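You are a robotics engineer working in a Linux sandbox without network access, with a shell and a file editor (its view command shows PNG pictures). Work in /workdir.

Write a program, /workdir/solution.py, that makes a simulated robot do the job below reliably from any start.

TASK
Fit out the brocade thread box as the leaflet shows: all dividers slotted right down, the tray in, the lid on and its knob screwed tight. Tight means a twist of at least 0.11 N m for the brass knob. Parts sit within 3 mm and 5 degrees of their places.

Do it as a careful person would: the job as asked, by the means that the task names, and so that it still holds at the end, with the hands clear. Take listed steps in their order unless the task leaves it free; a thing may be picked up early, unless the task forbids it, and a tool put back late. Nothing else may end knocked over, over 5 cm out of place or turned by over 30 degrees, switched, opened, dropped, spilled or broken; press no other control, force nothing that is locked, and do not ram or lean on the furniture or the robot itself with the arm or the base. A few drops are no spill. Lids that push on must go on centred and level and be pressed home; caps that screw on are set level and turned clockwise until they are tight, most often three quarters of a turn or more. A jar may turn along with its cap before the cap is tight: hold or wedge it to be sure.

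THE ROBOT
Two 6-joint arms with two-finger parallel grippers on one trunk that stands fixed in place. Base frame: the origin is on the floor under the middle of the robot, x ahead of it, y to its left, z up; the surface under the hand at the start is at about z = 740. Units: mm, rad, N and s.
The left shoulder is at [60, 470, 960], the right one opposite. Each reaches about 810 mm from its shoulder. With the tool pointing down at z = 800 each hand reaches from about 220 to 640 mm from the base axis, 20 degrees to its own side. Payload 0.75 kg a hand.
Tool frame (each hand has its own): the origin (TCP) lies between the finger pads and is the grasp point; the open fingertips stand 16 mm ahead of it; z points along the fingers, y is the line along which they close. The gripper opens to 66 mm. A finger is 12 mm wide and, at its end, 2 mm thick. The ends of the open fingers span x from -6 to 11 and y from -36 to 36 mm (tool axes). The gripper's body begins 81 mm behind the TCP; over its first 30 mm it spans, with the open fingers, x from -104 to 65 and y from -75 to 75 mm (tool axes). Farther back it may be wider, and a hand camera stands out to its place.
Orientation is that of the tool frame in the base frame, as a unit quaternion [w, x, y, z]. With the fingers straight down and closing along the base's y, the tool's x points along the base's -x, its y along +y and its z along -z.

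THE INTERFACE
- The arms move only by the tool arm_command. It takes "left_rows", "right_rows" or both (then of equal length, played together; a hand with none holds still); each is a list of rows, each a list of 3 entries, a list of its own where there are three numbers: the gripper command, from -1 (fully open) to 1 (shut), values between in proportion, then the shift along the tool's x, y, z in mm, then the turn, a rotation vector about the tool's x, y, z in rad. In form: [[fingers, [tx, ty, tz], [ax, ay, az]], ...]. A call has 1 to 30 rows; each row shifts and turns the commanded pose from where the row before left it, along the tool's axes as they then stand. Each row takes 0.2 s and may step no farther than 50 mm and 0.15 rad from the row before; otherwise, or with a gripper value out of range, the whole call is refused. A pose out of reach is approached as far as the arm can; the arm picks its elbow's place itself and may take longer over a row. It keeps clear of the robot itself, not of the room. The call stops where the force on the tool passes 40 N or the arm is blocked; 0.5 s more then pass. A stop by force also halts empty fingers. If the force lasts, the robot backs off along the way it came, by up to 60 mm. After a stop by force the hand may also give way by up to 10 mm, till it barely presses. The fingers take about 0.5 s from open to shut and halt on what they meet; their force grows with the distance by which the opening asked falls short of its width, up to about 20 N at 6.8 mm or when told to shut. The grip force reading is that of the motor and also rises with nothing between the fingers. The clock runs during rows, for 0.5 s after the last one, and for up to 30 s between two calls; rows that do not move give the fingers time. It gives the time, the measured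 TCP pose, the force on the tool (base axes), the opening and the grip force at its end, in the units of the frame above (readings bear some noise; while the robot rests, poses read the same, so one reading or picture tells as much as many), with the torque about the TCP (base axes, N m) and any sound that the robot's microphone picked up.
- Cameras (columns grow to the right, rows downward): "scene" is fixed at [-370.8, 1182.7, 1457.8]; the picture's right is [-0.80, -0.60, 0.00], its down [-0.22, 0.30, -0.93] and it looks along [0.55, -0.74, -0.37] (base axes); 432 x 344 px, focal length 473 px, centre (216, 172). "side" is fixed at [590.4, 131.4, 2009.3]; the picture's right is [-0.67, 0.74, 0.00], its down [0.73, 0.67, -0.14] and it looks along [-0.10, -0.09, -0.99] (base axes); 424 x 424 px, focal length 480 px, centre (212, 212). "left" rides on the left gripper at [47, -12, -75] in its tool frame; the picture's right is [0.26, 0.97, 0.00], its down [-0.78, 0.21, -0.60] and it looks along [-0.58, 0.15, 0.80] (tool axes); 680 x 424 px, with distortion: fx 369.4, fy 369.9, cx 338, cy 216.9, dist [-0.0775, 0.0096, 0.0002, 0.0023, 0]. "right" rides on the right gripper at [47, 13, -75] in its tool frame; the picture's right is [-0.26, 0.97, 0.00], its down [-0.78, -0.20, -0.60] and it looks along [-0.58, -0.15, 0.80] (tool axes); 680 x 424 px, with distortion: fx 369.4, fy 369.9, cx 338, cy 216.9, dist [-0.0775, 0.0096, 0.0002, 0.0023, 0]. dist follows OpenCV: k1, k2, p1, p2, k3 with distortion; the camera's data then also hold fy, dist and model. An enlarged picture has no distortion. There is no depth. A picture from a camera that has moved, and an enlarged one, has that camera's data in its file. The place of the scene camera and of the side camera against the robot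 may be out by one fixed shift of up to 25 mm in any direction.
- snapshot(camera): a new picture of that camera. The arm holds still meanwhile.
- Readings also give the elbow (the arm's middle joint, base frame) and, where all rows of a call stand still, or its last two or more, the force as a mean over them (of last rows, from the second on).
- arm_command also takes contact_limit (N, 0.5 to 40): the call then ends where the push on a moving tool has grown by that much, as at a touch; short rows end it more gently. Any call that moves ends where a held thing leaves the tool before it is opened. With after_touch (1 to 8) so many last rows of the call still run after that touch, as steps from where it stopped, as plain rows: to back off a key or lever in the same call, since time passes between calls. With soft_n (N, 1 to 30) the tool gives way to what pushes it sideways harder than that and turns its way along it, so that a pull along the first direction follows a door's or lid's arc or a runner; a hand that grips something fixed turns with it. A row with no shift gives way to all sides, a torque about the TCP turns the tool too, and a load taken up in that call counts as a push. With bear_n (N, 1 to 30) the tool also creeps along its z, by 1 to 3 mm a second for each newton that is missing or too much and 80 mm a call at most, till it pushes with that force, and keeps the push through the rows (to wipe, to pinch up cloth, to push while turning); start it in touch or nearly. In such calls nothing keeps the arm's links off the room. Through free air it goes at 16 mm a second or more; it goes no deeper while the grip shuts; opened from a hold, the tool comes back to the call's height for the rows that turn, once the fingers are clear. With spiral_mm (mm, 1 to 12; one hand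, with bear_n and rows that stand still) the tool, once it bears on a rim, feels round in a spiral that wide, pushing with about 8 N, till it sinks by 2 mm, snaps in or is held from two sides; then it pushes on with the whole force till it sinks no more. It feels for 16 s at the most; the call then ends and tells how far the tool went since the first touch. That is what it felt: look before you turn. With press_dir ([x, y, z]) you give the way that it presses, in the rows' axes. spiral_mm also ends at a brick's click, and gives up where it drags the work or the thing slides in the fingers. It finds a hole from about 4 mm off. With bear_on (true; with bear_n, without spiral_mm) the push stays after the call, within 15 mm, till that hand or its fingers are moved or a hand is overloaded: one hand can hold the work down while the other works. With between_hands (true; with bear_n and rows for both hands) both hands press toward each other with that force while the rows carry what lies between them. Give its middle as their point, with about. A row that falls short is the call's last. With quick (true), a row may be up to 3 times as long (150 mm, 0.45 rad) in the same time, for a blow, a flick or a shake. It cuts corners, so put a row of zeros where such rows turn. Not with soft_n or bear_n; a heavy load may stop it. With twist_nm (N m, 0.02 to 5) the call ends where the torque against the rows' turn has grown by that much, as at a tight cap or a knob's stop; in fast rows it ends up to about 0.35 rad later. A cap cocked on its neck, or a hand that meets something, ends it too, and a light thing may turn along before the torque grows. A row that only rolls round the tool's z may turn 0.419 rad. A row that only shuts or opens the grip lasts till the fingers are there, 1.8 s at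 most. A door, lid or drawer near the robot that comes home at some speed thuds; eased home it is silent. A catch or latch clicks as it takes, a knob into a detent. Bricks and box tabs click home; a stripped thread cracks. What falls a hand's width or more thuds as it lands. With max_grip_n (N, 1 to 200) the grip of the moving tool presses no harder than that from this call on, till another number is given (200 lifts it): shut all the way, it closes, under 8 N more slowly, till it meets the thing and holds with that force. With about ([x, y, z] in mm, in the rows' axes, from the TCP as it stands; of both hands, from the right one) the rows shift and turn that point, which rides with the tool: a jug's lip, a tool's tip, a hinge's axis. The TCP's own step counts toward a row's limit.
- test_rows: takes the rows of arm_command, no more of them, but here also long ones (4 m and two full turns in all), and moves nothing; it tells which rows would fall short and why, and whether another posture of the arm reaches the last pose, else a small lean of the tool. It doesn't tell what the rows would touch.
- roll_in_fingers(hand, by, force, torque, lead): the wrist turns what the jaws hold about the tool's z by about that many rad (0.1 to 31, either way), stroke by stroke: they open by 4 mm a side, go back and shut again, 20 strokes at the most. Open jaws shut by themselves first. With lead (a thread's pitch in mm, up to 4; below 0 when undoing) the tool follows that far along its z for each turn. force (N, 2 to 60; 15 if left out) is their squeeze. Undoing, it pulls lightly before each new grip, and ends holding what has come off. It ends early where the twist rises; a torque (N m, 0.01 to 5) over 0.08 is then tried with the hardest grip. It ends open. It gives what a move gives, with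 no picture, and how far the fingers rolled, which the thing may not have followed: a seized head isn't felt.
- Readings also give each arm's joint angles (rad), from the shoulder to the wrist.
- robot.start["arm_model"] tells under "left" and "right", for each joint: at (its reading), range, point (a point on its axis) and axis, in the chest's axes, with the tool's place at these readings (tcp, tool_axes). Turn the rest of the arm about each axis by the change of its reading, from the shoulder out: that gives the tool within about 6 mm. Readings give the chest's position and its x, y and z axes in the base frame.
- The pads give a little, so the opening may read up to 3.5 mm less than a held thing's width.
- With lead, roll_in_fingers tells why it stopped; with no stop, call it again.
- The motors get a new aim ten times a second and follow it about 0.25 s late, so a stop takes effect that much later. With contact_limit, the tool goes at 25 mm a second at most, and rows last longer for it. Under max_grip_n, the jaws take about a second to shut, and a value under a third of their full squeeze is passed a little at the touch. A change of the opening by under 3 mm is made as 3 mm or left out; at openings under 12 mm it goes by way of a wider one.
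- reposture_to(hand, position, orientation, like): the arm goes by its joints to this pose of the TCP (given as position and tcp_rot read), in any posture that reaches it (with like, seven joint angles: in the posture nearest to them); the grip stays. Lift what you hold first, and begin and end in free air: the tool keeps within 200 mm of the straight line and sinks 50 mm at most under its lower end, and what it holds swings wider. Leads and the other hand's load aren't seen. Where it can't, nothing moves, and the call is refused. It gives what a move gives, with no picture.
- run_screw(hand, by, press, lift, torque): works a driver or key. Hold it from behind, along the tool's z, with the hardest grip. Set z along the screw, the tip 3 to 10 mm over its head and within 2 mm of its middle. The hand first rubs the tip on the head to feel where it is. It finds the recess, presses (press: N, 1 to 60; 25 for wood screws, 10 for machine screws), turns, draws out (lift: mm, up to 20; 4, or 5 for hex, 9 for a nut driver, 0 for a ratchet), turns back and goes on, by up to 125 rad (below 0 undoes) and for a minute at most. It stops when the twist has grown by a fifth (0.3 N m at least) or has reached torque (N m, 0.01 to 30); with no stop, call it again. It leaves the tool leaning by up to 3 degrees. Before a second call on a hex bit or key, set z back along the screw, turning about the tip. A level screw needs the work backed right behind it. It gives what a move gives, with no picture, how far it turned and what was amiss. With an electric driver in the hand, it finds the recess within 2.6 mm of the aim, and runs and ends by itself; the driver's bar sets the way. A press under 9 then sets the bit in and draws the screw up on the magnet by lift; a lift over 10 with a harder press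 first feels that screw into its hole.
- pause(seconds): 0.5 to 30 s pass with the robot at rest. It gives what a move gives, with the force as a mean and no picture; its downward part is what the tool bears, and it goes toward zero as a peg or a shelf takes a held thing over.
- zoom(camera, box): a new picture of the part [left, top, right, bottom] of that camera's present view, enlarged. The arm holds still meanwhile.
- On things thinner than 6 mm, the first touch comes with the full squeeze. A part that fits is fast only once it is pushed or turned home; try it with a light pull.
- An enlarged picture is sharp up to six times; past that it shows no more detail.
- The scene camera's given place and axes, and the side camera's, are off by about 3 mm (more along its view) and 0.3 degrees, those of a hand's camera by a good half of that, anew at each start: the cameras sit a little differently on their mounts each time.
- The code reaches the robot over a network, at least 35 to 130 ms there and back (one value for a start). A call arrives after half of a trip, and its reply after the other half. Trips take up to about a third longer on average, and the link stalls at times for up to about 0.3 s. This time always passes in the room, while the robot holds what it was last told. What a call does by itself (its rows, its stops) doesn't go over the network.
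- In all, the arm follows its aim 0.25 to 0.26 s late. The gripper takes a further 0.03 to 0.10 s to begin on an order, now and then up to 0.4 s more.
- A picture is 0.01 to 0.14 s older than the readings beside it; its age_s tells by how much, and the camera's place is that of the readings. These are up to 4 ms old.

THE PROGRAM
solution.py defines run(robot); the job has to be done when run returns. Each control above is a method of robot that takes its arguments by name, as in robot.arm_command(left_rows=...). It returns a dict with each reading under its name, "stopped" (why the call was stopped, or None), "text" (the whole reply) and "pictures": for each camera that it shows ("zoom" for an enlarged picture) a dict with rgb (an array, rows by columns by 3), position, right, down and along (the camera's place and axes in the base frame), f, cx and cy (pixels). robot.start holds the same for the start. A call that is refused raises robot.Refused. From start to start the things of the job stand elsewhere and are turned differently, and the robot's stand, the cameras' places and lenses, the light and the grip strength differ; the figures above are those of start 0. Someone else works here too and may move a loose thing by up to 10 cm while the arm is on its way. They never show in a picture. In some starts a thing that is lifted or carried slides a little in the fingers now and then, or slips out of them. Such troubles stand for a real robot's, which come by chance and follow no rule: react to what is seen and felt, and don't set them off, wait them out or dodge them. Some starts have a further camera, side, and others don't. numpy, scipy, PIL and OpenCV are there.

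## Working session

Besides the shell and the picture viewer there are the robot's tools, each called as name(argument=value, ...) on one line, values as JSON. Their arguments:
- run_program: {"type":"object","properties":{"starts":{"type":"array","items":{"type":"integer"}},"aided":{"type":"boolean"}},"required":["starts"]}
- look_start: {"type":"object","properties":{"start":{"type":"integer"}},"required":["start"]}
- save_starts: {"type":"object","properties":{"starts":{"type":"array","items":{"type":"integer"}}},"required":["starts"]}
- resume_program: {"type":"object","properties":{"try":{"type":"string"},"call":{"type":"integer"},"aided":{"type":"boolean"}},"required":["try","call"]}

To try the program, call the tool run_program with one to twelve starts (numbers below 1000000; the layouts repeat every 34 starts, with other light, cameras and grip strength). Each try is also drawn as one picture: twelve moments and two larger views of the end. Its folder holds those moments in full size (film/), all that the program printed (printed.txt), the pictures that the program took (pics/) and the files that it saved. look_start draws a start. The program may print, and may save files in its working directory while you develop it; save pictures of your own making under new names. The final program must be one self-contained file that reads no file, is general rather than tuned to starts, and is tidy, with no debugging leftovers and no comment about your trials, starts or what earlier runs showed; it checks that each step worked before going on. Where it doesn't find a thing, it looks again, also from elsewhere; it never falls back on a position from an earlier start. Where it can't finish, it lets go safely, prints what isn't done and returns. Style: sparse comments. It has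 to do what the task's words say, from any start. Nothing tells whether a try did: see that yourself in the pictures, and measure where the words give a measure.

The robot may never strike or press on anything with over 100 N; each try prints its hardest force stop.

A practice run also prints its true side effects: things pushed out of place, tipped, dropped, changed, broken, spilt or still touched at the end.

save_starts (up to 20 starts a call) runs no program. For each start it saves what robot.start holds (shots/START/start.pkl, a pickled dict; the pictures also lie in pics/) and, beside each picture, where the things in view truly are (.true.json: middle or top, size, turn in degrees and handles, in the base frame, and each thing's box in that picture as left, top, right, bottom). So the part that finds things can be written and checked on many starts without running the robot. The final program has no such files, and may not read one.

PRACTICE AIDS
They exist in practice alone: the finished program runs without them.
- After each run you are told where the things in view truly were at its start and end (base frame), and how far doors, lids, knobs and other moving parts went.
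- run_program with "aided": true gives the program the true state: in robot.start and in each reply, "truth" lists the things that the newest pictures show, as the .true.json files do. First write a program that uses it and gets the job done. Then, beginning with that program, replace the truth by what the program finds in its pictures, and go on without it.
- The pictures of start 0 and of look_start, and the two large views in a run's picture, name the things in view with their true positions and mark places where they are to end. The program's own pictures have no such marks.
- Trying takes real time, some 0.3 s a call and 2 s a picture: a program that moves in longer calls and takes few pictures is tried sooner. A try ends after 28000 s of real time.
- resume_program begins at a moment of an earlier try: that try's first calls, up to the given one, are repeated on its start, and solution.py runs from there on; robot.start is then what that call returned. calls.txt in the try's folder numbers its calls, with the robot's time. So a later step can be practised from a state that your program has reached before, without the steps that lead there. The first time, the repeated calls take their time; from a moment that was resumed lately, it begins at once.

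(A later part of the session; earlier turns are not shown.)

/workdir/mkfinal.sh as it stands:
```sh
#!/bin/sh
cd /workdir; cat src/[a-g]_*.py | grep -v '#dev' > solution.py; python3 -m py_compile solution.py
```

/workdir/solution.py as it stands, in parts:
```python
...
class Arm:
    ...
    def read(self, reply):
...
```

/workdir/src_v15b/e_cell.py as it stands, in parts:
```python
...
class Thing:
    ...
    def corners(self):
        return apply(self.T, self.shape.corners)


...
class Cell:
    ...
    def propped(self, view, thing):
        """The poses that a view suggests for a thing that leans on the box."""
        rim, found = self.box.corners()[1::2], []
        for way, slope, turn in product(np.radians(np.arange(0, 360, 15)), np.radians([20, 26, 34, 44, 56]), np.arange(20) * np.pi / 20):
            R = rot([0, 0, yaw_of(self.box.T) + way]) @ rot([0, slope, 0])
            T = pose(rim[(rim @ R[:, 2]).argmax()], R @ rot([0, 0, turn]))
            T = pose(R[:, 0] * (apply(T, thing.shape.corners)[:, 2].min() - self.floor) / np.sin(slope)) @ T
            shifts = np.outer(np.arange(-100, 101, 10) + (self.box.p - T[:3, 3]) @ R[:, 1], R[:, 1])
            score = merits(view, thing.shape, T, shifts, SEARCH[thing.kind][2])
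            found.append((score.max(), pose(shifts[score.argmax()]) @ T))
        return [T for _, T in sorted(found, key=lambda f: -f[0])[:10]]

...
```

```bash
cd /workdir && cat src/c_vision.py
```

```text
# ---------------------------------------------------------------- vision

# What the left hand's fingers cover of its own camera's view, at unit distance; the right hand is its mirror image.
OPEN_FINGERS = ([(-1.1, -.28), (-.29, -.35), (-.28, -.2), (-.74, .7), (-1.1, .7)],
                [(.3, -.19), (1.1, .2), (1.1, .7), (.4, .7), (.25, -.08)])
SHUT_FINGERS = ([(.02, -.26), (-.62, -.14), (-.78, .3), (-1., .7), (1.1, .7), (.86, .1), (.48, .03)],)


class View:
    """A picture with its camera's pose T; hidden marks the pixels that the hand's own fingers cover."""

    def __init__(self, pic):
        self.rgb = np.asarray(pic['rgb'], np.float32)
        self.h, self.w = self.rgb.shape[:2]
        self.f = np.array([pic['f'], pic.get('fy', pic['f'])], float)
        self.c = np.array([pic['cx'], pic['cy']], float) - .5
        self.dist = np.array(pic.get('dist', np.zeros(5)), float)
        self.T = pose(pic['position'], square([pic['right'], pic['down'], pic['along']]))
        self.hidden = np.zeros((self.h, self.w), np.uint8)
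        self.smooth = cv2.GaussianBlur(self.rgb, (0, 0), .7)
        self.light = np.percentile(self.rgb[::4, ::4].mean(2), 85)
        self.maps = {}

    def hide_fingers(self, hand, opening):
        for outline in (OPEN_FINGERS if opening > 8 else ()) + (SHUT_FINGERS if opening < 60 else ()):
            corners = np.array(outline) * [100 if hand == 'left' else -100, 100]
            cv2.fillPoly(self.hidden, [np.int32(self.pixels(np.c_[corners, np.full(len(corners), 100.)]))], 1)

    def pixels(self, C):
        """Pixels of points given in the camera's frame."""
        n = np.clip(C[..., :2] / np.maximum(C[..., 2:], 1.), -1.8, 1.8)
        if self.dist.any():
            k1, k2, p1, p2, k3 = self.dist
            x, y = n[..., 0], n[..., 1]
            r = x * x + y * y
            n = np.stack([x * k + 2 * p1 * x * y + p2 * (r + 2 * x * x), y * k + p1 * (r + 2 * y * y) + 2 * p2 * x * y], -1)
        return n * self.f + self.c

    def project(self, P):
        return self.pixels(apply(inv(self.T), P))

    def rays(self, uv):
        """Where the sight lines of these pixels pass at unit distance from the camera."""
        K = np.array([[self.f[0], 0, self.c[0]], [0, self.f[1], self.c[1]], [0, 0, 1]])
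        return cv2.undistortPoints(np.asarray(uv, float).reshape(-1, 1, 2), K, self.dist)[:, 0]

    def on_plane(self, uv, z):
        n = self.rays(uv)
        d = np.c_[n, np.ones(len(n))] @ self.T[:3, :3].T
        return self.T[:3, 3] + d * ((z - self.T[2, 3]) / np.minimum(d[:, 2:], -1e-3))

    def clear(self, uv, margin=3):
        x, y = np.round(uv[..., 0]).astype(int), np.round(uv[..., 1]).astype(int)
        ok = (x >= margin) & (x < self.w - margin) & (y >= margin) & (y < self.h - margin)
        return ok & (self.hidden[np.clip(y, 0, self.h - 1), np.clip(x, 0, self.w - 1)] == 0)


def blocked(eye, P, blocks, slack=.4):
    """Which of the points P lie behind one of the blocks, seen from eye."""
    d = eye - P
    d = np.where(np.abs(d) < 1e-9, 1e-9, d)[:, None]
    a, b = (blocks[:, 0] + slack - P[:, None]) / d, (blocks[:, 1] - slack - P[:, None]) / d
    near, far = np.minimum(a, b).max(2), np.maximum(a, b).min(2)
    return ((near < far) & (far > 0) & (near < 1)).any(1)


def showing(shape, eye):
    """Which of a shape's edge points show from an eye in its frame, and how squarely their two faces look at it."""
    look = unit(eye - shape.points)
    c1, c2 = (shape.n1 * look).sum(1), (shape.n2 * look).sum(1)
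    ok = (np.maximum(c1, c2) > 0) & (np.abs((shape.tangents * look).sum(1)) < .97)
    if not shape.creases:
        ok &= np.minimum(c1, c2) <= 0
    return ok & ~blocked(eye, shape.points, shape.blocks), c1, c2


class Edges:
    """The edge points of a shape at pose T that a view should show; others are (blocks, pose) that may hide them."""

    def __init__(self, view, shape, T, others=()):
        ok, c1, c2 = showing(shape, apply(inv(T), view.T[:3, 3]))
        M = inv(view.T) @ T
        C = apply(M, shape.points)
        ok &= (C[:, 2] > 20) & view.clear(view.pixels(C))
        for blocks, U in others:
            ok &= ~blocked(apply(inv(U), view.T[:3, 3]), apply(inv(U) @ T, shape.points), blocks)
        P, c1, c2 = shape.points[ok], c1[ok], c2[ok]
        self.view, self.points, self.weights, self.dark = view, P, shape.weights[ok], shape.dark

        def px(Q):
            return view.pixels(apply(M, Q))
        self.uv = px(P)
        self.along = unit(px(P + .1 * shape.tangents[ok]) - self.uv)
        normal = self.along[:, ::-1] * [1, -1]
        # Normals point toward the first face if it shows, else toward the part.
        toward = np.where((c1 > 0)[:, None], shape.into[ok], -shape.n1[ok])
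        self.normal = normal * np.where((normal * (px(P + .1 * toward) - self.uv)).sum(1) < 0, -1, 1)[:, None]
        crease = (c1 > 0) & (c2 > 0)
        self.keys = np.where(crease[:, None], shape.keys[ok], shape.hues[ok])
        self.weights = self.weights * np.where(crease & ~shape.keys[ok].any(1), shape.creases, 1.)
        moves = [np.broadcast_to(e, P.shape) for e in np.eye(3)] + [np.cross(e, P) for e in np.eye(3)]
        self.J = np.stack([((px(P + 1e-3 * m) - self.uv) * self.normal).sum(1) * 1e3 for m in moves], 1)

    def profiles(self, reach):
        """Edge strength along each normal, -reach to reach pixels: on a scale up to 1, and as plain slope."""
        steps = np.arange(-reach - 1, reach + 2)
        at = (self.uv[:, None] + steps[:, None] * self.normal[:, None]).astype(np.float32)
        line = 0
        for k in (-3, -1.5, 0, 1.5, 3):
            m = at + (k * self.along[:, None]).astype(np.float32)
            line = line + cv2.remap(self.view.smooth, m[..., 0], m[..., 1], cv2.INTER_LINEAR, borderMode=cv2.BORDER_REPLICATE) / 5
        slope = line[:, 2:] - line[:, :-2]
        g = slope / (line[:, 1:-1] + 25)
        size = np.linalg.norm(g, axis=2)
        lean = (g * self.keys[:, None]).sum(2)
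        size = np.where(self.keys.any(1)[:, None], np.clip(4 * lean, 0, size), size)
        size *= self.view.clear(at[:, 1:-1], 1)
        strength = size ** 2 / (size ** 2 + .12 ** 2)
        if self.dark:
            # A glint or the pattern on a dark part has more dark beyond it; its outline has not.
            gray = np.pad(line.mean(2), ((0, 0), (3, 0)), 'edge')
            beyond = np.minimum(np.minimum(gray[:, :-5], gray[:, 1:-4]), gray[:, 2:-3])
            strength *= np.clip(beyond / self.view.light * 3 - .8, 0, 1)
        return strength, np.linalg.norm(slope, axis=2) * (size > .06)


class Fit:
    def __init__(self, T, cov, score=0., count=0, shown=0):
        self.T, self.cov, self.score, self.count, self.shown = T, cov, score, count, shown

    def good(self, score=.5, count=40):
        return self.score >= score and self.count >= count


def peaks(slope):
    """Local maxima of the profiles, with their fractional offsets."""
    a, b, c = slope[:, :-2], slope[:, 1:-1], slope[:, 2:]
    top = (b > a) & (b >= c) & (b > 0)
    fraction = np.clip(.5 * (a - c) / np.minimum(a - 2 * b + c, -1e-6), -.5, .5)
    return np.pad(top, ((0, 0), (1, 1))), np.pad(fraction, ((0, 0), (1, 1)))


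def vote(sets, centre, cov, rng):
    """The pose step, drawn from about centre, that puts most edge points on edges."""
    J = np.vstack([e.J for e in sets])
    w = np.concatenate([e.weights for e in sets])
    reach = int(np.clip(np.percentile(np.abs(J @ centre) + 3 * np.sqrt(((J @ cov) * J).sum(1)), 90), 5, 70))
    got = [e.profiles(reach) for e in sets]
    marks = np.pad(np.vstack([s * peaks(p)[0] for s, p in got]), ((0, 0), (12, 12)))
    rows, info = np.arange(len(J)), np.linalg.inv(cov)
    mean, now = centre, cov
    for _ in range(9):
        blur = float(np.clip(.35 * np.median(np.sqrt(((J @ now) * J).sum(1))), .9, 5))
        field = marks.copy()
        for k in range(1, int(2.5 * blur) + 1):
            near = np.exp(-.5 * (k / blur) ** 2) * marks
            field[:, k:] = np.maximum(field[:, k:], near[:, :-k])
            field[:, :-k] = np.maximum(field[:, :-k], near[:, k:])
        D = mean + rng.standard_normal((700, 6)) @ np.linalg.cholesky(now).T
        at = np.clip(np.rint(D @ J.T).astype(int) + reach + 12, 0, field.shape[1] - 1)
        score = field[rows, at] @ w / w.sum() - .002 * (((D - centre) @ info) * (D - centre)).sum(1)
        best = D[np.argsort(-score)[:35]]
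        mean, now = best.mean(0), 1.3 * np.cov(best.T) + .05 * now
    return mean


def fit(views, shape, T0, cov, others=(), tries=2):
    """Fits a shape's pose to the views, given that it lies at T0 with that covariance."""
    rng = np.random.default_rng(0)
    best, info = Fit(T0, cov), np.linalg.inv(cov)

    def edges(T):
        sets = [Edges(v, shape, T, others) for v in views]
        return [e for e in sets if len(e.uv)]
    for _ in range(tries):
        T = T0
        for scale in (1., .15):
            sets = edges(T)
            if sum(len(e.uv) for e in sets) < 12:
                return best
            T = nudge(T, vote(sets, np.zeros(6), cov * scale, rng))
        result = None
        for gate in (3., 2., 1.5, 1.2, 1.2):
            sets = edges(T)
            if not sets:
                break
            J = np.vstack([e.J for e in sets])
            w = np.concatenate([e.weights for e in sets])
            strength, slope = (np.vstack(x) for x in zip(*[e.profiles(5) for e in sets]))
            top, frac = peaks(slope)
            where = np.arange(-5, 6) + frac
            scale = np.concatenate([np.full(len(e.uv), np.clip(e.view.f[0] / 900, 1, 1.6)) for e in sets])[:, None]
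            merit = top * strength * np.exp(-.5 * (where / (gate * scale)) ** 2)
            rows, k = np.arange(len(J)), merit.argmax(1)
            miss, merit = where[rows, k], merit[rows, k]
            W = w * merit / 1.5 ** 2
            H = (J.T * W) @ J + info
            T = nudge(T, np.linalg.solve(H, J.T @ (W * miss) + info @ offset(T, T0)))
            result = Fit(T, np.linalg.inv(H), float(w @ merit / w.sum()), int((merit > .3).sum()), len(merit))
        if result and result.score > best.score:
            best = result
        if best.score > .75:
            break
    return best


def edge_maps(view, slack):
    """Edge strength in eight directions, widened by slack pixels."""
    if slack not in view.maps:
        log = np.log(view.smooth + 25)
        gx, gy = cv2.Sobel(log, -1, 1, 0) / 4, cv2.Sobel(log, -1, 0, 1) / 4
        full = np.sqrt((gx * gx + gy * gy).sum(2)) + 1e-6
        maps = []
        for a in np.arange(8) * np.pi / 8:
            g = np.linalg.norm(gx * np.float32(np.cos(a)) + gy * np.float32(np.sin(a)), axis=2)
            m = (g * g / (g * g + .15 ** 2) * (g > .95 * full) * (view.hidden == 0)).astype(np.float32)
            m = cv2.dilate(cv2.blur(m, (3, 3)), np.ones((slack, slack), np.uint8))
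            m = cv2.GaussianBlur(m, (0, 0), slack / 3)
            maps.append(m - .7 * cv2.blur(m, (8 * slack, 8 * slack)))
        view.maps[slack] = np.array(maps)
    return view.maps[slack]


def merits(view, shape, T, shifts, slack):
    """How well the shape's edges meet the picture's when it is moved from T by each of the shifts."""
    keep = np.flatnonzero(showing(shape, apply(inv(T), view.T[:3, 3]))[0])
    keep = keep[::max(1, len(keep) // 80)]
    P, w = apply(T, shape.points[keep]), shape.weights[keep]
    d = view.project(P + shape.tangents[keep] @ T[:3, :3].T) - view.project(P)
    way = np.rint(np.arctan2(d[:, 0], -d[:, 1]) * 8 / np.pi).astype(int) % 8
    uv = view.project(P + shifts[:, None])
    x, y = np.clip(np.rint(uv), 0, [view.w - 1, view.h - 1]).astype(int).transpose(2, 0, 1)
    return (edge_maps(view, slack)[way, y, x] * view.clear(uv)) @ w / max(w.sum(), 1e-6)


def sweep(view, shape, spots, turns, slack, lie=np.eye(4)):
    """The poses, among the spots and turns, at which the shape's edges best meet the picture's; best first."""
    spots = spots[view.clear(view.project(spots + shape.middle), -60)]
    tiles = np.floor(spots[:, :2] / 130) @ [1, 100]
    found = []
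    for tile, turn in product(np.unique(tiles), turns):
        shifts = spots[tiles == tile]
        score = merits(view, shape, turned(shifts.mean(0), turn) @ lie, shifts - shifts.mean(0), slack)
        found += [(score[i], shifts[i], turn) for i in np.argsort(-score)[:40 // len(turns) + 1]]
    poses = []
    for _, p, turn in sorted(found, key=lambda f: -f[0]):
        if all(np.linalg.norm(p - T[:3, 3]) > 18 or abs(wrap(turn - yaw_of(T), np.pi)) > .2 for T in poses):
            poses.append(turned(p, turn))
            yield poses[-1] @ lie


def tint(view, shape, T):
    """How a shape at T differs from the ground around it, as the logarithm of the ratio of their colours."""
    rng = np.random.default_rng(0)
    blocks = shape.blocks[rng.integers(len(shape.blocks), size=300)]
    inner = blocks[:, 0] + (blocks[:, 1] - blocks[:, 0]) * rng.uniform(.15, .85, (300, 3))
    around = unit(rng.normal(size=(300, 3)) * [1, 1, 0]) * (np.abs(shape.corners[0, :2]).max() + rng.uniform(15, 60, (300, 1)))
    colours = []
    for P in (inner, around):
        uv = view.project(apply(T, P))
        x, y = np.rint(uv[view.clear(uv)]).astype(int).T
        if len(x) < 30:
            return np.zeros(3)
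        colours.append(np.log(view.smooth[y, x] + 8))
    bright = colours[1].sum(1) >= np.percentile(colours[1].sum(1), 50)
    return np.median(colours[0], axis=0) - np.median(colours[1][bright], axis=0)


def marks(picture, mask):
    """The pixels and the looks of a picture's striking spots."""
    spots, looks = cv2.SIFT_create().detectAndCompute(np.uint8(picture), np.uint8(mask))
    return np.reshape([spot.pt for spot in spots], (-1, 2)), looks


def pattern_of(view, T):
    """The marks in the brocade of a lid that lies at T: where they are on it and how they look."""
    def on_top(column, row):
        return np.stack([.4 * column - 100, 70 - .4 * row, np.full(column.shape, LID[2])], -1)
    uv = np.float32(view.project(apply(T, on_top(*np.meshgrid(np.arange(500), np.arange(350))))))
    spots, looks = marks(cv2.remap(view.rgb, uv, None, cv2.INTER_LINEAR), view.clear(uv))
    return on_top(*spots.T), looks


def recognise(view, pattern):
    """The pose of the lid that has this pattern, or None; the box's walls and the leaflet show it too."""
    spots, looks = marks(view.rgb, view.hidden == 0)
    pairs = [a for a, b in cv2.BFMatcher().knnMatch(looks, pattern[1], 2) if a.distance < .9 * b.distance] if len(spots) else []
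    if len(pairs) < 15:
        return None
    P, rays = pattern[0][[pair.trainIdx for pair in pairs]], view.rays(spots[[pair.queryIdx for pair in pairs]])
    agree = cv2.findHomography(P[:, :2], rays * view.f, cv2.RANSAC, 2., maxIters=20000)[1].ravel() > 0
    if len(np.unique(P[agree].round(), axis=0)) < 15:
        return None
    _, turn, shift = cv2.solvePnP(P[agree], rays[agree], np.eye(3), None)
    T = view.T @ pose(shift.ravel(), rot(turn.ravel()))
    log('  recognised', view.n, agree.sum(), show(T), [(a['centre'], a['tilt'], a['yaw']) for k, _, a in true_things() if k == 'lid'], np.round(apply(T, 10 * UP), 1))  #dev
    return T if T[2, 2] > .3 and np.linalg.norm(shift) < 1000 else None


def yellowness(view):
    """Over 1.3 on brass, but for its glints, and under 1 on the brocade and the wood."""
    log = np.log(view.smooth + 4)
    return (log[..., :2].mean(2) - log[..., 2]) * (view.hidden == 0)


def brass_spots(view):
    """The pixels at which a wide view looks most like brass, likeliest first."""
    yellow = cv2.GaussianBlur(np.clip(yellowness(view), .6, 1.7), (0, 0), 2.5)
    y, x = np.nonzero((yellow == cv2.dilate(yellow, np.ones((25, 25), np.uint8))) & (yellow > 1.15))
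    return np.c_[x, y][np.argsort(-yellow[y, x])]


def brass_patches(view, p):
    """The brass nearest to a knob at p in a close view, with glints filled in and thin parts taken off; scant, then ample."""
    def outlines(mask):
        return cv2.findContours(cv2.morphologyEx(mask, cv2.MORPH_CLOSE, disc), cv2.RETR_EXTERNAL, cv2.CHAIN_APPROX_NONE)[0]

    def filled(shapes):
        return cv2.drawContours(np.zeros_like(view.hidden), shapes, -1, 1, -1)
    n = int(7 * view.f[0] / np.linalg.norm(view.T[:3, 3] - p)) | 1
    disc, aim = cv2.getStructuringElement(cv2.MORPH_ELLIPSE, (n, n)), view.project(p + KNOB[1] / 2 * UP).tolist()
    red = view.smooth[..., 0]
    for least in (np.interp(red, (15, 45), (.95, 1.15)), .85):
        found = outlines(cv2.medianBlur(np.uint8(yellowness(view) > least), 7))
        found = sorted(found, key=lambda o: cv2.pointPolygonTest(o, aim, True) + cv2.contourArea(o) ** .5)[-1:]
        glints = filled([cv2.convexHull(o) for o in found]) & (red > 220)
        yield cv2.morphologyEx(filled(outlines(filled(found) | glints)), cv2.MORPH_OPEN, disc)


def cover(view, patch, T, tilt):
    """How well a knob at that tilt covers a patch once its level frame T is moved onto it, and that frame."""
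    def figure():
        mask = np.zeros_like(patch)
        for piece in KNOB_BODY:
            cv2.fillConvexPoly(mask, cv2.convexHull(np.int32(view.project(apply(T @ toppled(tilt), piece)).round())), 1)
        return mask
    for _ in range(2):
        moments = [cv2.moments(mask, True) for mask in (figure(), patch)]
        if not all(m['m00'] for m in moments):
            return 0., T
        a, b = view.on_plane([(m['m10'] / m['m00'], m['m01'] / m['m00']) for m in moments], T[2, 3] + KNOB[1] / 2)
        T = pose(b - a) @ T
    mask = figure()
    return (mask & patch).sum() / (mask | patch).sum(), T


def match_knob(views, T, rest, turns):
    """How well a knob that rests that way near T covers the brass in the views at the best of the turns, and its pose."""
    patches, tilt, options = [list(brass_patches(view, T[:3, 3])) for view in views], KNOB_RESTS[rest], []
    for turn in np.radians(turns if tilt % 180 else [0]):
        fits = [max((cover(view, patch, T @ turned((0, 0, 0), turn), tilt) for patch in both), key=lambda f: f[0])
                for view, both in zip(views, patches)]
        options.append([np.mean(values, 0) for values in zip(*fits)])
    return max(options, key=lambda o: o[0])


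def bore(view, p):
    """How much darker than all around it the darkest hole near p is, as the logarithm of their ratio."""
    spots = p + np.array([(x, y, 0) for x, y in product(range(-4, 5), repeat=2)])
    uv = view.project(spots[:, None, None] + np.array([1.5 * SPOKES, 5.2 * SPOKES]))
    x, y = np.clip(np.rint(uv), 0, [view.w - 1, view.h - 1]).astype(int).transpose(3, 2, 1, 0)
    hole, around = np.log(view.smooth[y, x, 0] + 8).transpose(1, 0, 2)
    return (around.min(0) - hole.max(0)).max()


def slotted(view, kind, T):
    """How much a divider at T differs in colour from its own face where its slots should be."""
    _, height, slots, depth = DIVIDERS[kind]
    P = np.array([(x, 0, height * (depth > 0) - depth * s) for x in slots for s in np.linspace(.3, .8, 6)])
    uv = view.project(apply(T, [P, P + (8, 0, 0), P - (8, 0, 0)]))
    x, y = np.clip(np.rint(uv), 0, [view.w - 1, view.h - 1]).astype(int).transpose(2, 0, 1)
    slot, *beside = np.log(view.smooth[y, x] + 8)
    return np.linalg.norm(slot - beside, axis=2).min(0).mean()
```

```bash
cd /workdir && ./mkfinal.sh && wc -l solution.py && python3 - <<'E'
import ast,re,collections,builtins
src=open('/workdir/solution.py').read(); t=ast.parse(src)
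names=collections.Counter()
for n in ast.walk(t):
    if isinstance(n,ast.Name) and isinstance(n.ctx,ast.Load): names[n.id]+=1
    if isinstance(n,ast.Attribute) and isinstance(n.ctx,ast.Load): names[n.attr]+=1
defs=[n.name for n in ast.walk(t) if isinstance(n,(ast.FunctionDef,ast.ClassDef))]
print('unused defs',[d for d in defs if not names[d] and not d.startswith('__')])
st={n.id for n in ast.walk(t) if isinstance(n,ast.Name) and isinstance(n.ctx,ast.Store)}
print('unused names',[s for s in st if not names[s]])
at={n.attr for n in ast.walk(t) if isinstance(n,ast.Attribute) and isinstance(n.ctx,ast.Store)}
print('unused attrs',[s for s in at if not names[s]])
args={a.arg for n in ast.walk(t) if isinstance(n,ast.arguments) for a in n.args+n.kwonlyargs+([n.vararg] if n.vararg else [])+([n.kwarg] if n.kwarg else [])}
imp={(a.asname or a.name) for n in ast.walk(t) if isinstance(n,(ast.Import,ast.ImportFrom)) for a in n.names}
exc={n.name for n in ast.walk(t) if isinstance(n,ast.ExceptHandler)}
print('unused imports',[i for i in imp if not names[i]])
print('undefined',{n.id for n in ast.walk(t) if isinstance(n,ast.Name) and isinstance(n.ctx,ast.Load)}-st-args-imp-exc-set(defs)-set(dir(builtins)))
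for f in ast.walk(t):
    if isinstance(f,ast.FunctionDef):
        loads={n.id for n in ast.walk(f) if isinstance(n,ast.Name) and isinstance(n.ctx,ast.Load)}
        stores={n.id for n in ast.walk(f) if isinstance(n,ast.Name) and isinstance(n.ctx,ast.Store)}|{a.arg for a in f.args.args}
        u=stores-loads-{'_','self'}
        if u: print('unused local',f.name,u)
print('long lines',[(i+1,len(l)) for i,l in enumerate(src.split('\n')) if len(l)>135])
print(re.findall(r'.*(?:open\(|truth|pickle|log\(|#dev).*',src))
print('triple blanks',len(re.findall(r'\n\n\n\n',src)), 'blank-in-def', len(re.findall(r'\n\n\n    ',src)))
E
grep -n "#" solution.py | cut -c1-170
```

```text
2415 solution.py
unused defs ['run']
unused names ['_']
unused attrs []
unused imports []
undefined set()
unused local box_places {'mask'}
long lines [(1150, 137)]
['        log = np.log(view.smooth + 25)', '        colours.append(np.log(view.smooth[y, x] + 8))', '    log = np.log(view.smooth + 4)', '    hole, around = np.log(view.smooth[y, x, 0] + 8).transpose(1, 0, 2)', '    slot, *beside = np.log(view.smooth[y, x] + 8)']
triple blanks 0 blank-in-def 0
15:# ---------------------------------------------------------------- geometry
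116:# ---------------------------------------------------------------- the parts
125:# The tilts in degrees at which the knob can come to rest.
130:# The knob's neck and head, each a stack of rings.
303:# The solid parts of a hand that holds something thin, in the tool's frame.
308:# ---------------------------------------------------------------- vision
310:# What the left hand's fingers cover of its own camera's view, at unit distance; the right hand is its mirror image.
403:        # Normals point toward the first face if it shows, else toward the part.
428:            # A glint or the pattern on a dark part has more dark beyond it; its outline has not.
683:# ---------------------------------------------------------------- the arms
688:# Likely size of the unknowns: six joint offsets, four joints' bend under weight, the camera's shift and turn.
975:# ---------------------------------------------------------------- the work cell
979:# The board's outline in the frame of its rack, whose x points toward the box.
982:# For each part that is searched for: the steps in mm and degrees, the slack in pixels, and the least score, count and tint.
1398:# ---------------------------------------------------------------- handling
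1405:# Where a hand looks from, against its grasp, before it takes a divider from the other.
1409:# For each part: the height of what is pinched, how deep the fingers take it, its width between them,
1410:# the most that they may lean, and how far over its seat it has to pass.
1417:# How far the hand can lean over flat ground, toward its camera and away from it.
1419:# For each divider: the height in its base at which it enters its slots, and how askew it passes the box's rim.
1424:# Twists in N m: the first is enough if the fingers then slip, the second is aimed at.
1426:# How far the hand aims below a knob that it turns, so that it keeps the lid down.
1428:# The angle through which the knob runs freely down its stud.
1695:        # With the fingertips 5 mm over where the card's top belongs, they shut on nothing once it is down.
1739:            # A long side that has stayed as high as the rim rides on it.
1759:        # The dark lid shows its edges only well clear of the dark box.
1852:            # The last turn is made slowly, lest the knob jerk the box as it meets the lid.
1857:                # The box may have turned along with the knob.
1933:# ---------------------------------------------------------------- the job
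1935:# The near end of the rack's outer rail, by which the board is drawn, and the radius at which its friction acts.
1937:# The room that the hands need between the box and other things.
2261:        # The seats farthest from the watching hand come first, so that no divider hides the next.
```

```bash
cd /workdir && python3 - <<'E'
p='src/e_cell.py'; s=open(p).read()
a="""        rim, found = self.box.corners()[1::2], []
        for way, slope, turn in product(np.radians(np.arange(0, 360, 15)), np.radians([20, 26, 34, 44, 56]), np.arange(20) * np.pi / 20):
"""
b="""        rim, found = self.box.corners()[1::2], []
        for way, slope, turn in np.radians(list(product(range(0, 360, 15), (20, 26, 34, 44, 56), range(0, 180, 9)))):
"""
assert s.count(a)==1; open(p,'w').write(s.replace(a,b))
E
./mkfinal.sh && cp solution.py final_d.py && cp -r src src_v16 && md5sum solution.py && diff <(cat final_c.py) solution.py | grep -c '^[<>]'
```

```text
272cab0511a9cea48e04cd6fcb160d97  solution.py
216
```

run_program(starts=[1030,1031,1032,1033,1034,1035,1036,1037,1038,1039])

```text
start 1030: the program ran to its end; ended at 1475 s after 753 calls; force stops 0; side effects: none; picture: runs/103_start1030/film.png
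truly, at the start (base frame, mm): low divider middle [315.0, 250.0, 757.0], turned -90.0 degrees; cross divider middle [355.0, 250.0, 766.0], turned -90.0 degrees; low divider middle [395.0, 250.0, 757.0], turned -90.0 degrees; cross divider middle [435.0, 250.0, 766.0], turned -90.0 degrees; long divider middle [475.0, 250.0, 766.0], turned -90.0 degrees; low divider middle [515.0, 250.0, 757.0], turned -90.0 degrees; cross divider middle [555.0, 250.0, 766.0], turned -90.0 degrees; long divider middle [595.0, 250.0, 766.0], turned -90.0 degrees; lift-out tray middle [336.0, -271.0, 759.0], turned -102.0 degrees; brocade lid middle [545.0, -270.0, 768.0], turned -92.0 degrees; brass knob middle [314.0, -63.0, 755.0], turned 37.0 degrees; brocade thread box middle [475.0, -10.0, 785.0], turned -90.0 degrees; cartonnage board middle [455.0, -10.0, 749.0], turned -90.0 degrees
truly, at the end (base frame, mm): low divider middle [338.0, -43.0, 804.0], turned -24.0 degrees; cross divider middle [338.0, -44.0, 770.0], turned -27.0 degrees; low divider middle [360.0, -2.0, 804.0], turned -28.0 degrees; cross divider middle [359.0, -2.0, 770.0], turned -27.0 degrees; long divider middle [340.0, 7.0, 770.0], turned -117.0 degrees; low divider middle [382.0, 40.0, 804.0], turned -28.0 degrees; cross divider middle [381.0, 39.0, 770.0], turned -27.0 degrees; long divider middle [379.0, -12.0, 770.0], turned -117.0 degrees; lift-out tray middle [360.0, -2.0, 803.0], turned -117.0 degrees; brocade lid middle [360.0, -2.0, 828.0], turned -118.0 degrees; brass knob middle [360.0, -2.0, 838.0], turned 180.0 degrees
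All parts are fitted and the knob is tight.

start 1031: the program ran to its end; ended at 1411 s after 708 calls; force stops 0; side effects: none; picture: runs/103_start1031/film.png
truly, at the start (base frame, mm): low divider middle [365.0, 300.0, 757.0], turned -90.0 degrees; cross divider middle [405.0, 300.0, 766.0], turned -90.0 degrees; low divider middle [445.0, 300.0, 757.0], turned -90.0 degrees; cross divider middle [485.0, 300.0, 766.0], turned -90.0 degrees; long divider middle [525.0, 300.0, 766.0], turned -90.0 degrees; low divider middle [565.0, 300.0, 757.0], turned -90.0 degrees; cross divider middle [605.0, 300.0, 766.0], turned -90.0 degrees; long divider middle [645.0, 300.0, 766.0], turned -90.0 degrees; lift-out tray middle [407.0, -208.0, 759.0], turned 77.0 degrees; brocade lid middle [595.0, -220.0, 768.0], turned -92.0 degrees; brass knob middle [334.0, -16.0, 755.0], turned -25.0 degrees; brocade thread box middle [525.0, 40.0, 785.0], turned -90.0 degrees; cartonnage board middle [505.0, 40.0, 749.0], turned -90.0 degrees
truly, at the end (base frame, mm): low divider middle [366.0, -22.0, 804.0], turned -25.0 degrees; cross divider middle [366.0, -23.0, 770.0], turned -26.0 degrees; low divider middle [386.0, 20.0, 804.0], turned -25.0 degrees; cross divider middle [386.0, 20.0, 770.0], turned -25.0 degrees; long divider middle [366.0, 29.0, 770.0], turned -115.0 degrees; low divider middle [406.0, 63.0, 804.0], turned -25.0 degrees; cross divider middle [406.0, 62.0, 770.0], turned -26.0 degrees; long divider middle [405.0, 11.0, 770.0], turned -115.0 degrees; lift-out tray middle [386.0, 21.0, 803.0], turned 65.0 degrees; brocade lid middle [386.0, 20.0, 828.0], turned -116.0 degrees; brass knob middle [386.0, 20.0, 838.0], turned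 -155.0 degrees
All parts are fitted and the knob is tight.

start 1032: the program ran to its end; ended at 1613 s after 794 calls; force stops 0; side effects: none; picture: runs/103_start1032/film.png
truly, at the start (base frame, mm): low divider middle [365.0, 300.0, 757.0], turned -90.0 degrees; cross divider middle [405.0, 300.0, 766.0], turned -90.0 degrees; low divider middle [445.0, 300.0, 757.0], turned -90.0 degrees; cross divider middle [485.0, 300.0, 766.0], turned -90.0 degrees; long divider middle [525.0, 300.0, 766.0], turned -90.0 degrees; low divider middle [565.0, 300.0, 757.0], turned -90.0 degrees; cross divider middle [605.0, 300.0, 766.0], turned -90.0 degrees; long divider middle [645.0, 300.0, 766.0], turned -90.0 degrees; lift-out tray middle [389.0, -263.0, 759.0], turned 112.0 degrees; brocade lid middle [595.0, -220.0, 768.0], turned -92.0 degrees; brass knob middle [349.0, -36.0, 755.0], turned 112.0 degrees; brocade thread box middle [525.0, 40.0, 785.0], turned -90.0 degrees; cartonnage board middle [505.0, 40.0, 749.0], turned -90.0 degrees
truly, at the end (base frame, mm): low divider middle [373.0, -52.0, 804.0], turned 153.0 degrees; cross divider middle [372.0, -52.0, 770.0], turned 154.0 degrees; low divider middle [393.0, -9.0, 805.0], turned -26.0 degrees; cross divider middle [392.0, -10.0, 770.0], turned -26.0 degrees; long divider middle [373.0, 0.0, 770.0], turned -116.0 degrees; low divider middle [413.0, 34.0, 804.0], turned -26.0 degrees; cross divider middle [412.0, 32.0, 770.0], turned -26.0 degrees; long divider middle [412.0, -19.0, 770.0], turned -116.0 degrees; lift-out tray middle [393.0, -9.0, 803.0], turned 64.0 degrees; brocade lid middle [393.0, -9.0, 828.0], turned -116.0 degrees; brass knob middle [393.0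, -9.0, 838.0], turned -22.0 degrees
Looking for the low again: a part slipped out of the left hand.
All parts are fitted and the knob is tight.

start 1033: the program ran to its end; ended at 1620 s after 782 calls; force stops 0; side effects: none; picture: runs/103_start1033/film.png
truly, at the start (base frame, mm): low divider middle [465.0, 300.0, 757.0], turned -90.0 degrees; cross divider middle [505.0, 300.0, 766.0], turned -90.0 degrees; low divider middle [545.0, 300.0, 757.0], turned -90.0 degrees; cross divider middle [585.0, 300.0, 766.0], turned -90.0 degrees; long divider middle [625.0, 300.0, 766.0], turned -90.0 degrees; low divider middle [665.0, 300.0, 757.0], turned -90.0 degrees; cross divider middle [705.0, 300.0, 766.0], turned -90.0 degrees; long divider middle [745.0, 300.0, 766.0], turned -90.0 degrees; lift-out tray middle [505.0, -284.0, 759.0], turned -113.0 degrees; brocade lid middle [695.0, -220.0, 768.0], turned -92.0 degrees; brass knob middle [425.0, 10.0, 755.0], turned -135.0 degrees; brocade thread box middle [625.0, 40.0, 785.0], turned -90.0 degrees; cartonnage board middle [605.0, 40.0, 749.0], turned -90.0 degrees
truly, at the end (base frame, mm): low divider middle [462.0, -56.0, 804.0], turned 156.0 degrees; cross divider middle [463.0, -55.0, 770.0], turned 157.0 degrees; low divider middle [481.0, -12.0, 804.0], turned -24.0 degrees; cross divider middle [482.0, -13.0, 770.0], turned -23.0 degrees; long divider middle [462.0, -4.0, 770.0], turned -114.0 degrees; low divider middle [500.0, 31.0, 804.0], turned -24.0 degrees; cross divider middle [501.0, 31.0, 770.0], turned -23.0 degrees; long divider middle [502.0, -21.0, 770.0], turned -114.0 degrees; lift-out tray middle [481.0, -12.0, 803.0], turned -114.0 degrees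; brocade lid middle [482.0, -12.0, 828.0], turned -114.0 degrees; brass knob middle [482.0, -12.0, 838.0], turned 120.0 degrees
All parts are fitted and the knob is tight.

start 1034: the program ran to its end; ended at 1756 s after 899 calls; force stops 0; side effects: none; picture: runs/103_start1034/film.png
truly, at the start (base frame, mm): low divider middle [465.0, 300.0, 757.0], turned -90.0 degrees; cross divider middle [505.0, 300.0, 766.0], turned -90.0 degrees; low divider middle [545.0, 300.0, 757.0], turned -90.0 degrees; cross divider middle [585.0, 300.0, 766.0], turned -90.0 degrees; long divider middle [625.0, 300.0, 766.0], turned -90.0 degrees; low divider middle [665.0, 300.0, 757.0], turned -90.0 degrees; cross divider middle [705.0, 300.0, 766.0], turned -90.0 degrees; long divider middle [745.0, 300.0, 766.0], turned -90.0 degrees; lift-out tray middle [492.0, -235.0, 759.0], turned 88.0 degrees; brocade lid middle [695.0, -220.0, 768.0], turned -92.0 degrees; brass knob middle [459.0, -69.0, 755.0], turned -18.0 degrees; brocade thread box middle [625.0, 40.0, 785.0], turned -90.0 degrees; cartonnage board middle [605.0, 40.0, 749.0], turned -90.0 degrees
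truly, at the end (base frame, mm): low divider middle [461.0, 49.0, 804.0], turned -15.0 degrees; cross divider middle [459.0, 50.0, 770.0], turned -14.0 degrees; low divider middle [472.0, 95.0, 804.0], turned -15.0 degrees; cross divider middle [471.0, 95.0, 770.0], turned -14.0 degrees; long divider middle [450.0, 100.0, 770.0], turned -105.0 degrees; low divider middle [484.0, 141.0, 804.0], turned -15.0 degrees; cross divider middle [483.0, 141.0, 770.0], turned -14.0 degrees; long divider middle [492.0, 90.0, 770.0], turned -105.0 degrees; lift-out tray middle [472.0, 95.0, 803.0], turned 75.0 degrees; brocade lid middle [472.0, 94.0, 828.0], turned -105.0 degrees; brass knob middle [472.0, 94.0, 838.0], turned -172.0 degrees
Looking for the knob again: a part slipped out of the left hand.
All parts are fitted and the knob is tight.

start 1035: the program ran to its end; ended at 1633 s after 807 calls; force stops 0; side effects: none; picture: runs/103_start1035/film.png
truly, at the start (base frame, mm): low divider middle [465.0, 300.0, 757.0], turned -90.0 degrees; cross divider middle [505.0, 300.0, 766.0], turned -90.0 degrees; low divider middle [545.0, 300.0, 757.0], turned -90.0 degrees; cross divider middle [585.0, 300.0, 766.0], turned -90.0 degrees; long divider middle [625.0, 300.0, 766.0], turned -90.0 degrees; low divider middle [665.0, 300.0, 757.0], turned -90.0 degrees; cross divider middle [705.0, 300.0, 766.0], turned -90.0 degrees; long divider middle [745.0, 300.0, 766.0], turned -90.0 degrees; lift-out tray middle [495.0, -316.0, 759.0], turned 90.0 degrees; brocade lid middle [695.0, -220.0, 768.0], turned -92.0 degrees; brass knob middle [453.0, -65.0, 755.0], turned 70.0 degrees; brocade thread box middle [625.0, 40.0, 785.0], turned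 -90.0 degrees; cartonnage board middle [605.0, 40.0, 749.0], turned -90.0 degrees
truly, at the end (base frame, mm): low divider middle [465.0, 40.0, 804.0], turned -12.0 degrees; cross divider middle [466.0, 40.0, 770.0], turned -12.0 degrees; low divider middle [475.0, 86.0, 804.0], turned -12.0 degrees; cross divider middle [475.0, 87.0, 770.0], turned -12.0 degrees; long divider middle [454.0, 91.0, 770.0], turned -102.0 degrees; low divider middle [484.0, 132.0, 804.0], turned -12.0 degrees; cross divider middle [485.0, 133.0, 770.0], turned -12.0 degrees; long divider middle [497.0, 82.0, 770.0], turned -102.0 degrees; lift-out tray middle [475.0, 86.0, 803.0], turned 78.0 degrees; brocade lid middle [476.0, 87.0, 828.0], turned -102.0 degrees; brass knob middle [476.0, 87.0, 838.0], turned -61.0 degrees
All parts are fitted and the knob is tight.

start 1036: the program ran to its end; ended at 1663 s after 821 calls; force stops 0; side effects: none; picture: runs/103_start1036/film.png
truly, at the start (base frame, mm): low divider middle [415.0, 250.0, 757.0], turned -90.0 degrees; cross divider middle [455.0, 250.0, 766.0], turned -90.0 degrees; low divider middle [495.0, 250.0, 757.0], turned -90.0 degrees; cross divider middle [535.0, 250.0, 766.0], turned -90.0 degrees; long divider middle [575.0, 250.0, 766.0], turned -90.0 degrees; low divider middle [615.0, 250.0, 757.0], turned -90.0 degrees; cross divider middle [655.0, 250.0, 766.0], turned -90.0 degrees; long divider middle [695.0, 250.0, 766.0], turned -90.0 degrees; lift-out tray middle [448.0, -307.0, 759.0], turned 66.0 degrees; brocade lid middle [645.0, -270.0, 768.0], turned -92.0 degrees; brass knob middle [402.0, -36.0, 755.0], turned -104.0 degrees; brocade thread box middle [575.0,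 -10.0, 785.0], turned -90.0 degrees; cartonnage board middle [555.0, -10.0, 749.0], turned -90.0 degrees
truly, at the end (base frame, mm): low divider middle [419.0, -34.0, 805.0], turned -20.0 degrees; cross divider middle [418.0, -34.0, 770.0], turned -23.0 degrees; low divider middle [438.0, 9.0, 804.0], turned -25.0 degrees; cross divider middle [436.0, 8.0, 770.0], turned -23.0 degrees; long divider middle [417.0, 17.0, 770.0], turned -113.0 degrees; low divider middle [456.0, 52.0, 804.0], turned -23.0 degrees; cross divider middle [455.0, 52.0, 770.0], turned -23.0 degrees; long divider middle [456.0, 0.0, 770.0], turned -113.0 degrees; lift-out tray middle [438.0, 9.0, 803.0], turned 67.0 degrees; brocade lid middle [437.0, 9.0, 828.0], turned -114.0 degrees; brass knob middle [437.0, 9.0, 838.0], turned 97.0 degrees
All parts are fitted and the knob is tight.

start 1037: the program ran to its end; ended at 1533 s after 781 calls; force stops 0; side effects: none; picture: runs/103_start1037/film.png
truly, at the start (base frame, mm): low divider middle [415.0, 350.0, 757.0], turned -90.0 degrees; cross divider middle [455.0, 350.0, 766.0], turned -90.0 degrees; low divider middle [495.0, 350.0, 757.0], turned -90.0 degrees; cross divider middle [535.0, 350.0, 766.0], turned -90.0 degrees; long divider middle [575.0, 350.0, 766.0], turned -90.0 degrees; low divider middle [615.0, 350.0, 757.0], turned -90.0 degrees; cross divider middle [655.0, 350.0, 766.0], turned -90.0 degrees; long divider middle [695.0, 350.0, 766.0], turned -90.0 degrees; lift-out tray middle [451.0, -165.0, 759.0], turned -176.0 degrees; brocade lid middle [645.0, -170.0, 768.0], turned -92.0 degrees; brass knob middle [393.0, 8.0, 755.0], turned 88.0 degrees; brocade thread box middle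 [575.0, 90.0, 785.0], turned -90.0 degrees; cartonnage board middle [555.0, 90.0, 749.0], turned -90.0 degrees
truly, at the end (base frame, mm): low divider middle [401.0, -6.0, 804.0], turned 151.0 degrees; cross divider middle [400.0, -7.0, 770.0], turned -27.0 degrees; low divider middle [422.0, 35.0, 805.0], turned -29.0 degrees; cross divider middle [422.0, 35.0, 770.0], turned -28.0 degrees; long divider middle [403.0, 45.0, 770.0], turned -118.0 degrees; low divider middle [443.0, 77.0, 804.0], turned -28.0 degrees; cross divider middle [443.0, 76.0, 770.0], turned -28.0 degrees; long divider middle [441.0, 25.0, 770.0], turned -118.0 degrees; lift-out tray middle [422.0, 35.0, 803.0], turned -117.0 degrees; brocade lid middle [422.0, 34.0, 828.0], turned -118.0 degrees; brass knob middle [422.0, 34.0, 838.0], turned -162.0 degrees
All parts are fitted and the knob is tight.

start 1038: the program ran to its end; ended at 352 s after 193 calls; force stops 0; side effects: none; picture: runs/103_start1038/film.png
truly, at the start (base frame, mm): low divider middle [365.0, 300.0, 757.0], turned -90.0 degrees; cross divider middle [405.0, 300.0, 766.0], turned -90.0 degrees; low divider middle [445.0, 300.0, 757.0], turned -90.0 degrees; cross divider middle [485.0, 300.0, 766.0], turned -90.0 degrees; long divider middle [525.0, 300.0, 766.0], turned -90.0 degrees; low divider middle [565.0, 300.0, 757.0], turned -90.0 degrees; cross divider middle [605.0, 300.0, 766.0], turned -90.0 degrees; long divider middle [645.0, 300.0, 766.0], turned -90.0 degrees; lift-out tray middle [401.0, -206.0, 759.0], turned 76.0 degrees; brocade lid middle [595.0, -220.0, 768.0], turned -92.0 degrees; brass knob middle [358.0, -42.0, 755.0], turned -19.0 degrees; brocade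 thread box middle [525.0, 40.0, 785.0], turned -90.0 degrees; cartonnage board middle [505.0, 40.0, 749.0], turned -90.0 degrees
truly, at the end (base frame, mm): low divider middle [365.0, 300.0, 757.0], turned -90.0 degrees; cross divider middle [405.0, 300.0, 766.0], turned -90.0 degrees; low divider middle [445.0, 300.0, 757.0], turned -90.0 degrees; cross divider middle [485.0, 300.0, 766.0], turned -90.0 degrees; long divider middle [525.0, 300.0, 766.0], turned -90.0 degrees; low divider middle [565.0, 300.0, 757.0], turned -90.0 degrees; cross divider middle [605.0, 300.0, 766.0], turned -90.0 degrees; long divider middle [645.0, 300.0, 766.0], turned -90.0 degrees; lift-out tray middle [401.0, -206.0, 759.0], turned 76.0 degrees; brocade lid middle [595.0, -220.0, 768.0], turned -92.0 degrees; brass knob middle [358.0, -42.0, 755.0], turned -19.0 degrees
Stopped: the cameras could not be matched to the arms
Not fitted: long, cross, tray, low, lid, knob

start 1039: the program ran to its end; ended at 1555 s after 774 calls; force stops 0; side effects: none; picture: runs/103_start1039/film.png
truly, at the start (base frame, mm): low divider middle [365.0, 300.0, 757.0], turned -90.0 degrees; cross divider middle [405.0, 300.0, 766.0], turned -90.0 degrees; low divider middle [445.0, 300.0, 757.0], turned -90.0 degrees; cross divider middle [485.0, 300.0, 766.0], turned -90.0 degrees; long divider middle [525.0, 300.0, 766.0], turned -90.0 degrees; low divider middle [565.0, 300.0, 757.0], turned -90.0 degrees; cross divider middle [605.0, 300.0, 766.0], turned -90.0 degrees; long divider middle [645.0, 300.0, 766.0], turned -90.0 degrees; lift-out tray middle [402.0, -247.0, 759.0], turned -10.0 degrees; brocade lid middle [595.0, -220.0, 768.0], turned -92.0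 degrees; brass knob middle [363.0, -25.0, 755.0], turned -70.0 degrees; brocade thread box middle [525.0, 40.0, 785.0], turned -90.0 degrees; cartonnage board middle [505.0, 40.0, 749.0], turned -90.0 degrees
truly, at the end (base frame, mm): low divider middle [361.0, -47.0, 804.0], turned 153.0 degrees; cross divider middle [360.0, -47.0, 770.0], turned -27.0 degrees; low divider middle [383.0, -5.0, 805.0], turned -28.0 degrees; cross divider middle [381.0, -6.0, 770.0], turned -27.0 degrees; long divider middle [362.0, 4.0, 770.0], turned -117.0 degrees; low divider middle [403.0, 37.0, 804.0], turned -27.0 degrees; cross divider middle [402.0, 36.0, 770.0], turned -27.0 degrees; long divider middle [400.0, -15.0, 770.0], turned -117.0 degrees; lift-out tray middle [382.0, -5.0, 803.0], turned 63.0 degrees; brocade lid middle [382.0, -5.0, 828.0], turned -117.0 degrees; brass knob middle [382.0, -5.0, 838.0], turned 115.0 degrees
All parts are fitted and the knob is tight.
```

```bash
cd /workdir && md5sum solution.py final_d.py && cat runs/103_start1038/printed.txt && ls runs/103_start1038 runs/103_start1038/pics | head -150 | tr '\n' ' '; echo; cat probe_tilt.py; ls tools
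```

```text
272cab0511a9cea48e04cd6fcb160d97  solution.py
272cab0511a9cea48e04cd6fcb160d97  final_d.py
Stopped: the cameras could not be matched to the arms
Not fitted: long, cross, tray, low, lid, knob
runs/103_start1038: calls.txt film film.png pics printed.txt solution.py  runs/103_start1038/pics: 000_left.json 000_left.png 000_right.json 000_right.png 000_scene.json 000_scene.png 000_side.json 000_side.png 005_left.json 005_left.png 008_left.json 008_left.png 012_left.json 012_left.png 017_right.json 017_right.png 020_right.json 020_right.png 024_right.json 024_right.png 029_left.json 029_left.png 033_left.json 033_left.png 037_left.json 037_left.png 041_left.json 041_left.png 045_left.json 045_left.png 049_left.json 049_left.png 053_left.json 053_left.png 057_left.json 057_left.png 061_left.json 061_left.png 066_right.json 066_right.png 070_right.json 070_right.png 074_right.json 074_right.png 078_right.json 078_right.png 081_right.json 081_right.png 085_right.json 085_right.png 089_right.json 089_right.png 092_right.json 092_right.png 097_left.json 097_left.png 101_left.json 101_left.png 104_left.json 104_left.png 108_left.json 108_left.png 111_left.json 111_left.png 115_left.json 115_left.png 118_left.json 118_left.png 122_left.json 122_left.png 125_left.json 125_left.png 129_left.json 129_left.png 134_right.json 134_right.png 137_right.json 137_right.png 141_right.json 141_right.png 144_right.json 144_right.png 148_right.json 148_right.png 151_right.json 151_right.png 155_right.json 155_right.png 158_right.json 158_right.png 163_left.json 163_left.png 166_left.json 166_left.png 169_left.json 169_left.png 173_left.json 173_left.png 176_left.json 176_left.png 180_left.json 180_left.png 183_left.json 183_left.png 186_left.json 186_left.png 190_left.json 190_left.png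 193_left.json 193_left.png 198_right.json 198_right.png 201_right.json 201_right.png 204_right.json 204_right.png 208_right.json 208_right.png 211_right.json 211_right.png 214_right.json 214_right.png 218_right.json 218_right.png 221_right.json 221_right.png 225_left.json 225_left.png 229_left.json 229_left.png 
def run(robot):
    print('t', robot.start.get('t'))
    for a in robot.snapshot(camera='scene').get('truth') or []:
        print(a['name'], {k: v for k, v in a.items() if k not in ('name', 'box', 'size')})
dev.py
dropper.py
ed.py
env.py
ev.py
hook.py
jpg.py
lay.py
lean1018.py
leanfit.py
leanstat.py
lg.py
lg.sh
lowhist.py
mock.py
mockall.sh
mont.py
pat.py
raw.py
rec.sh
tilts.py
tray_false.py
```

View /workdir/runs/103_start1038/film.png

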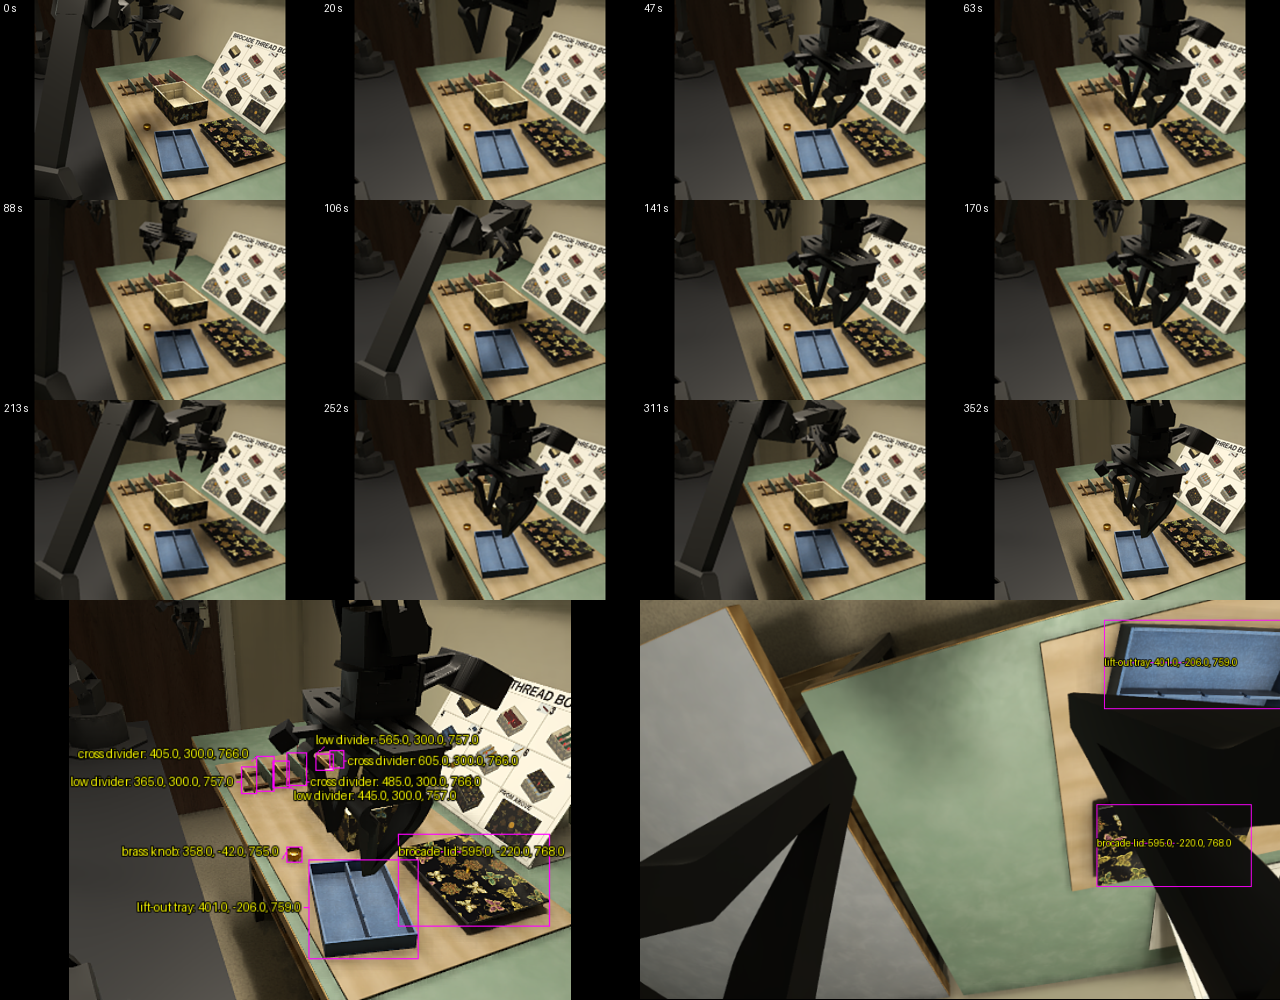

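save_starts(starts=[1038])

```text
shots/1038: start.pkl, pics/000_scene.true.json, pics/000_right.true.json, pics/000_left.true.json, pics/000_side.true.json
```

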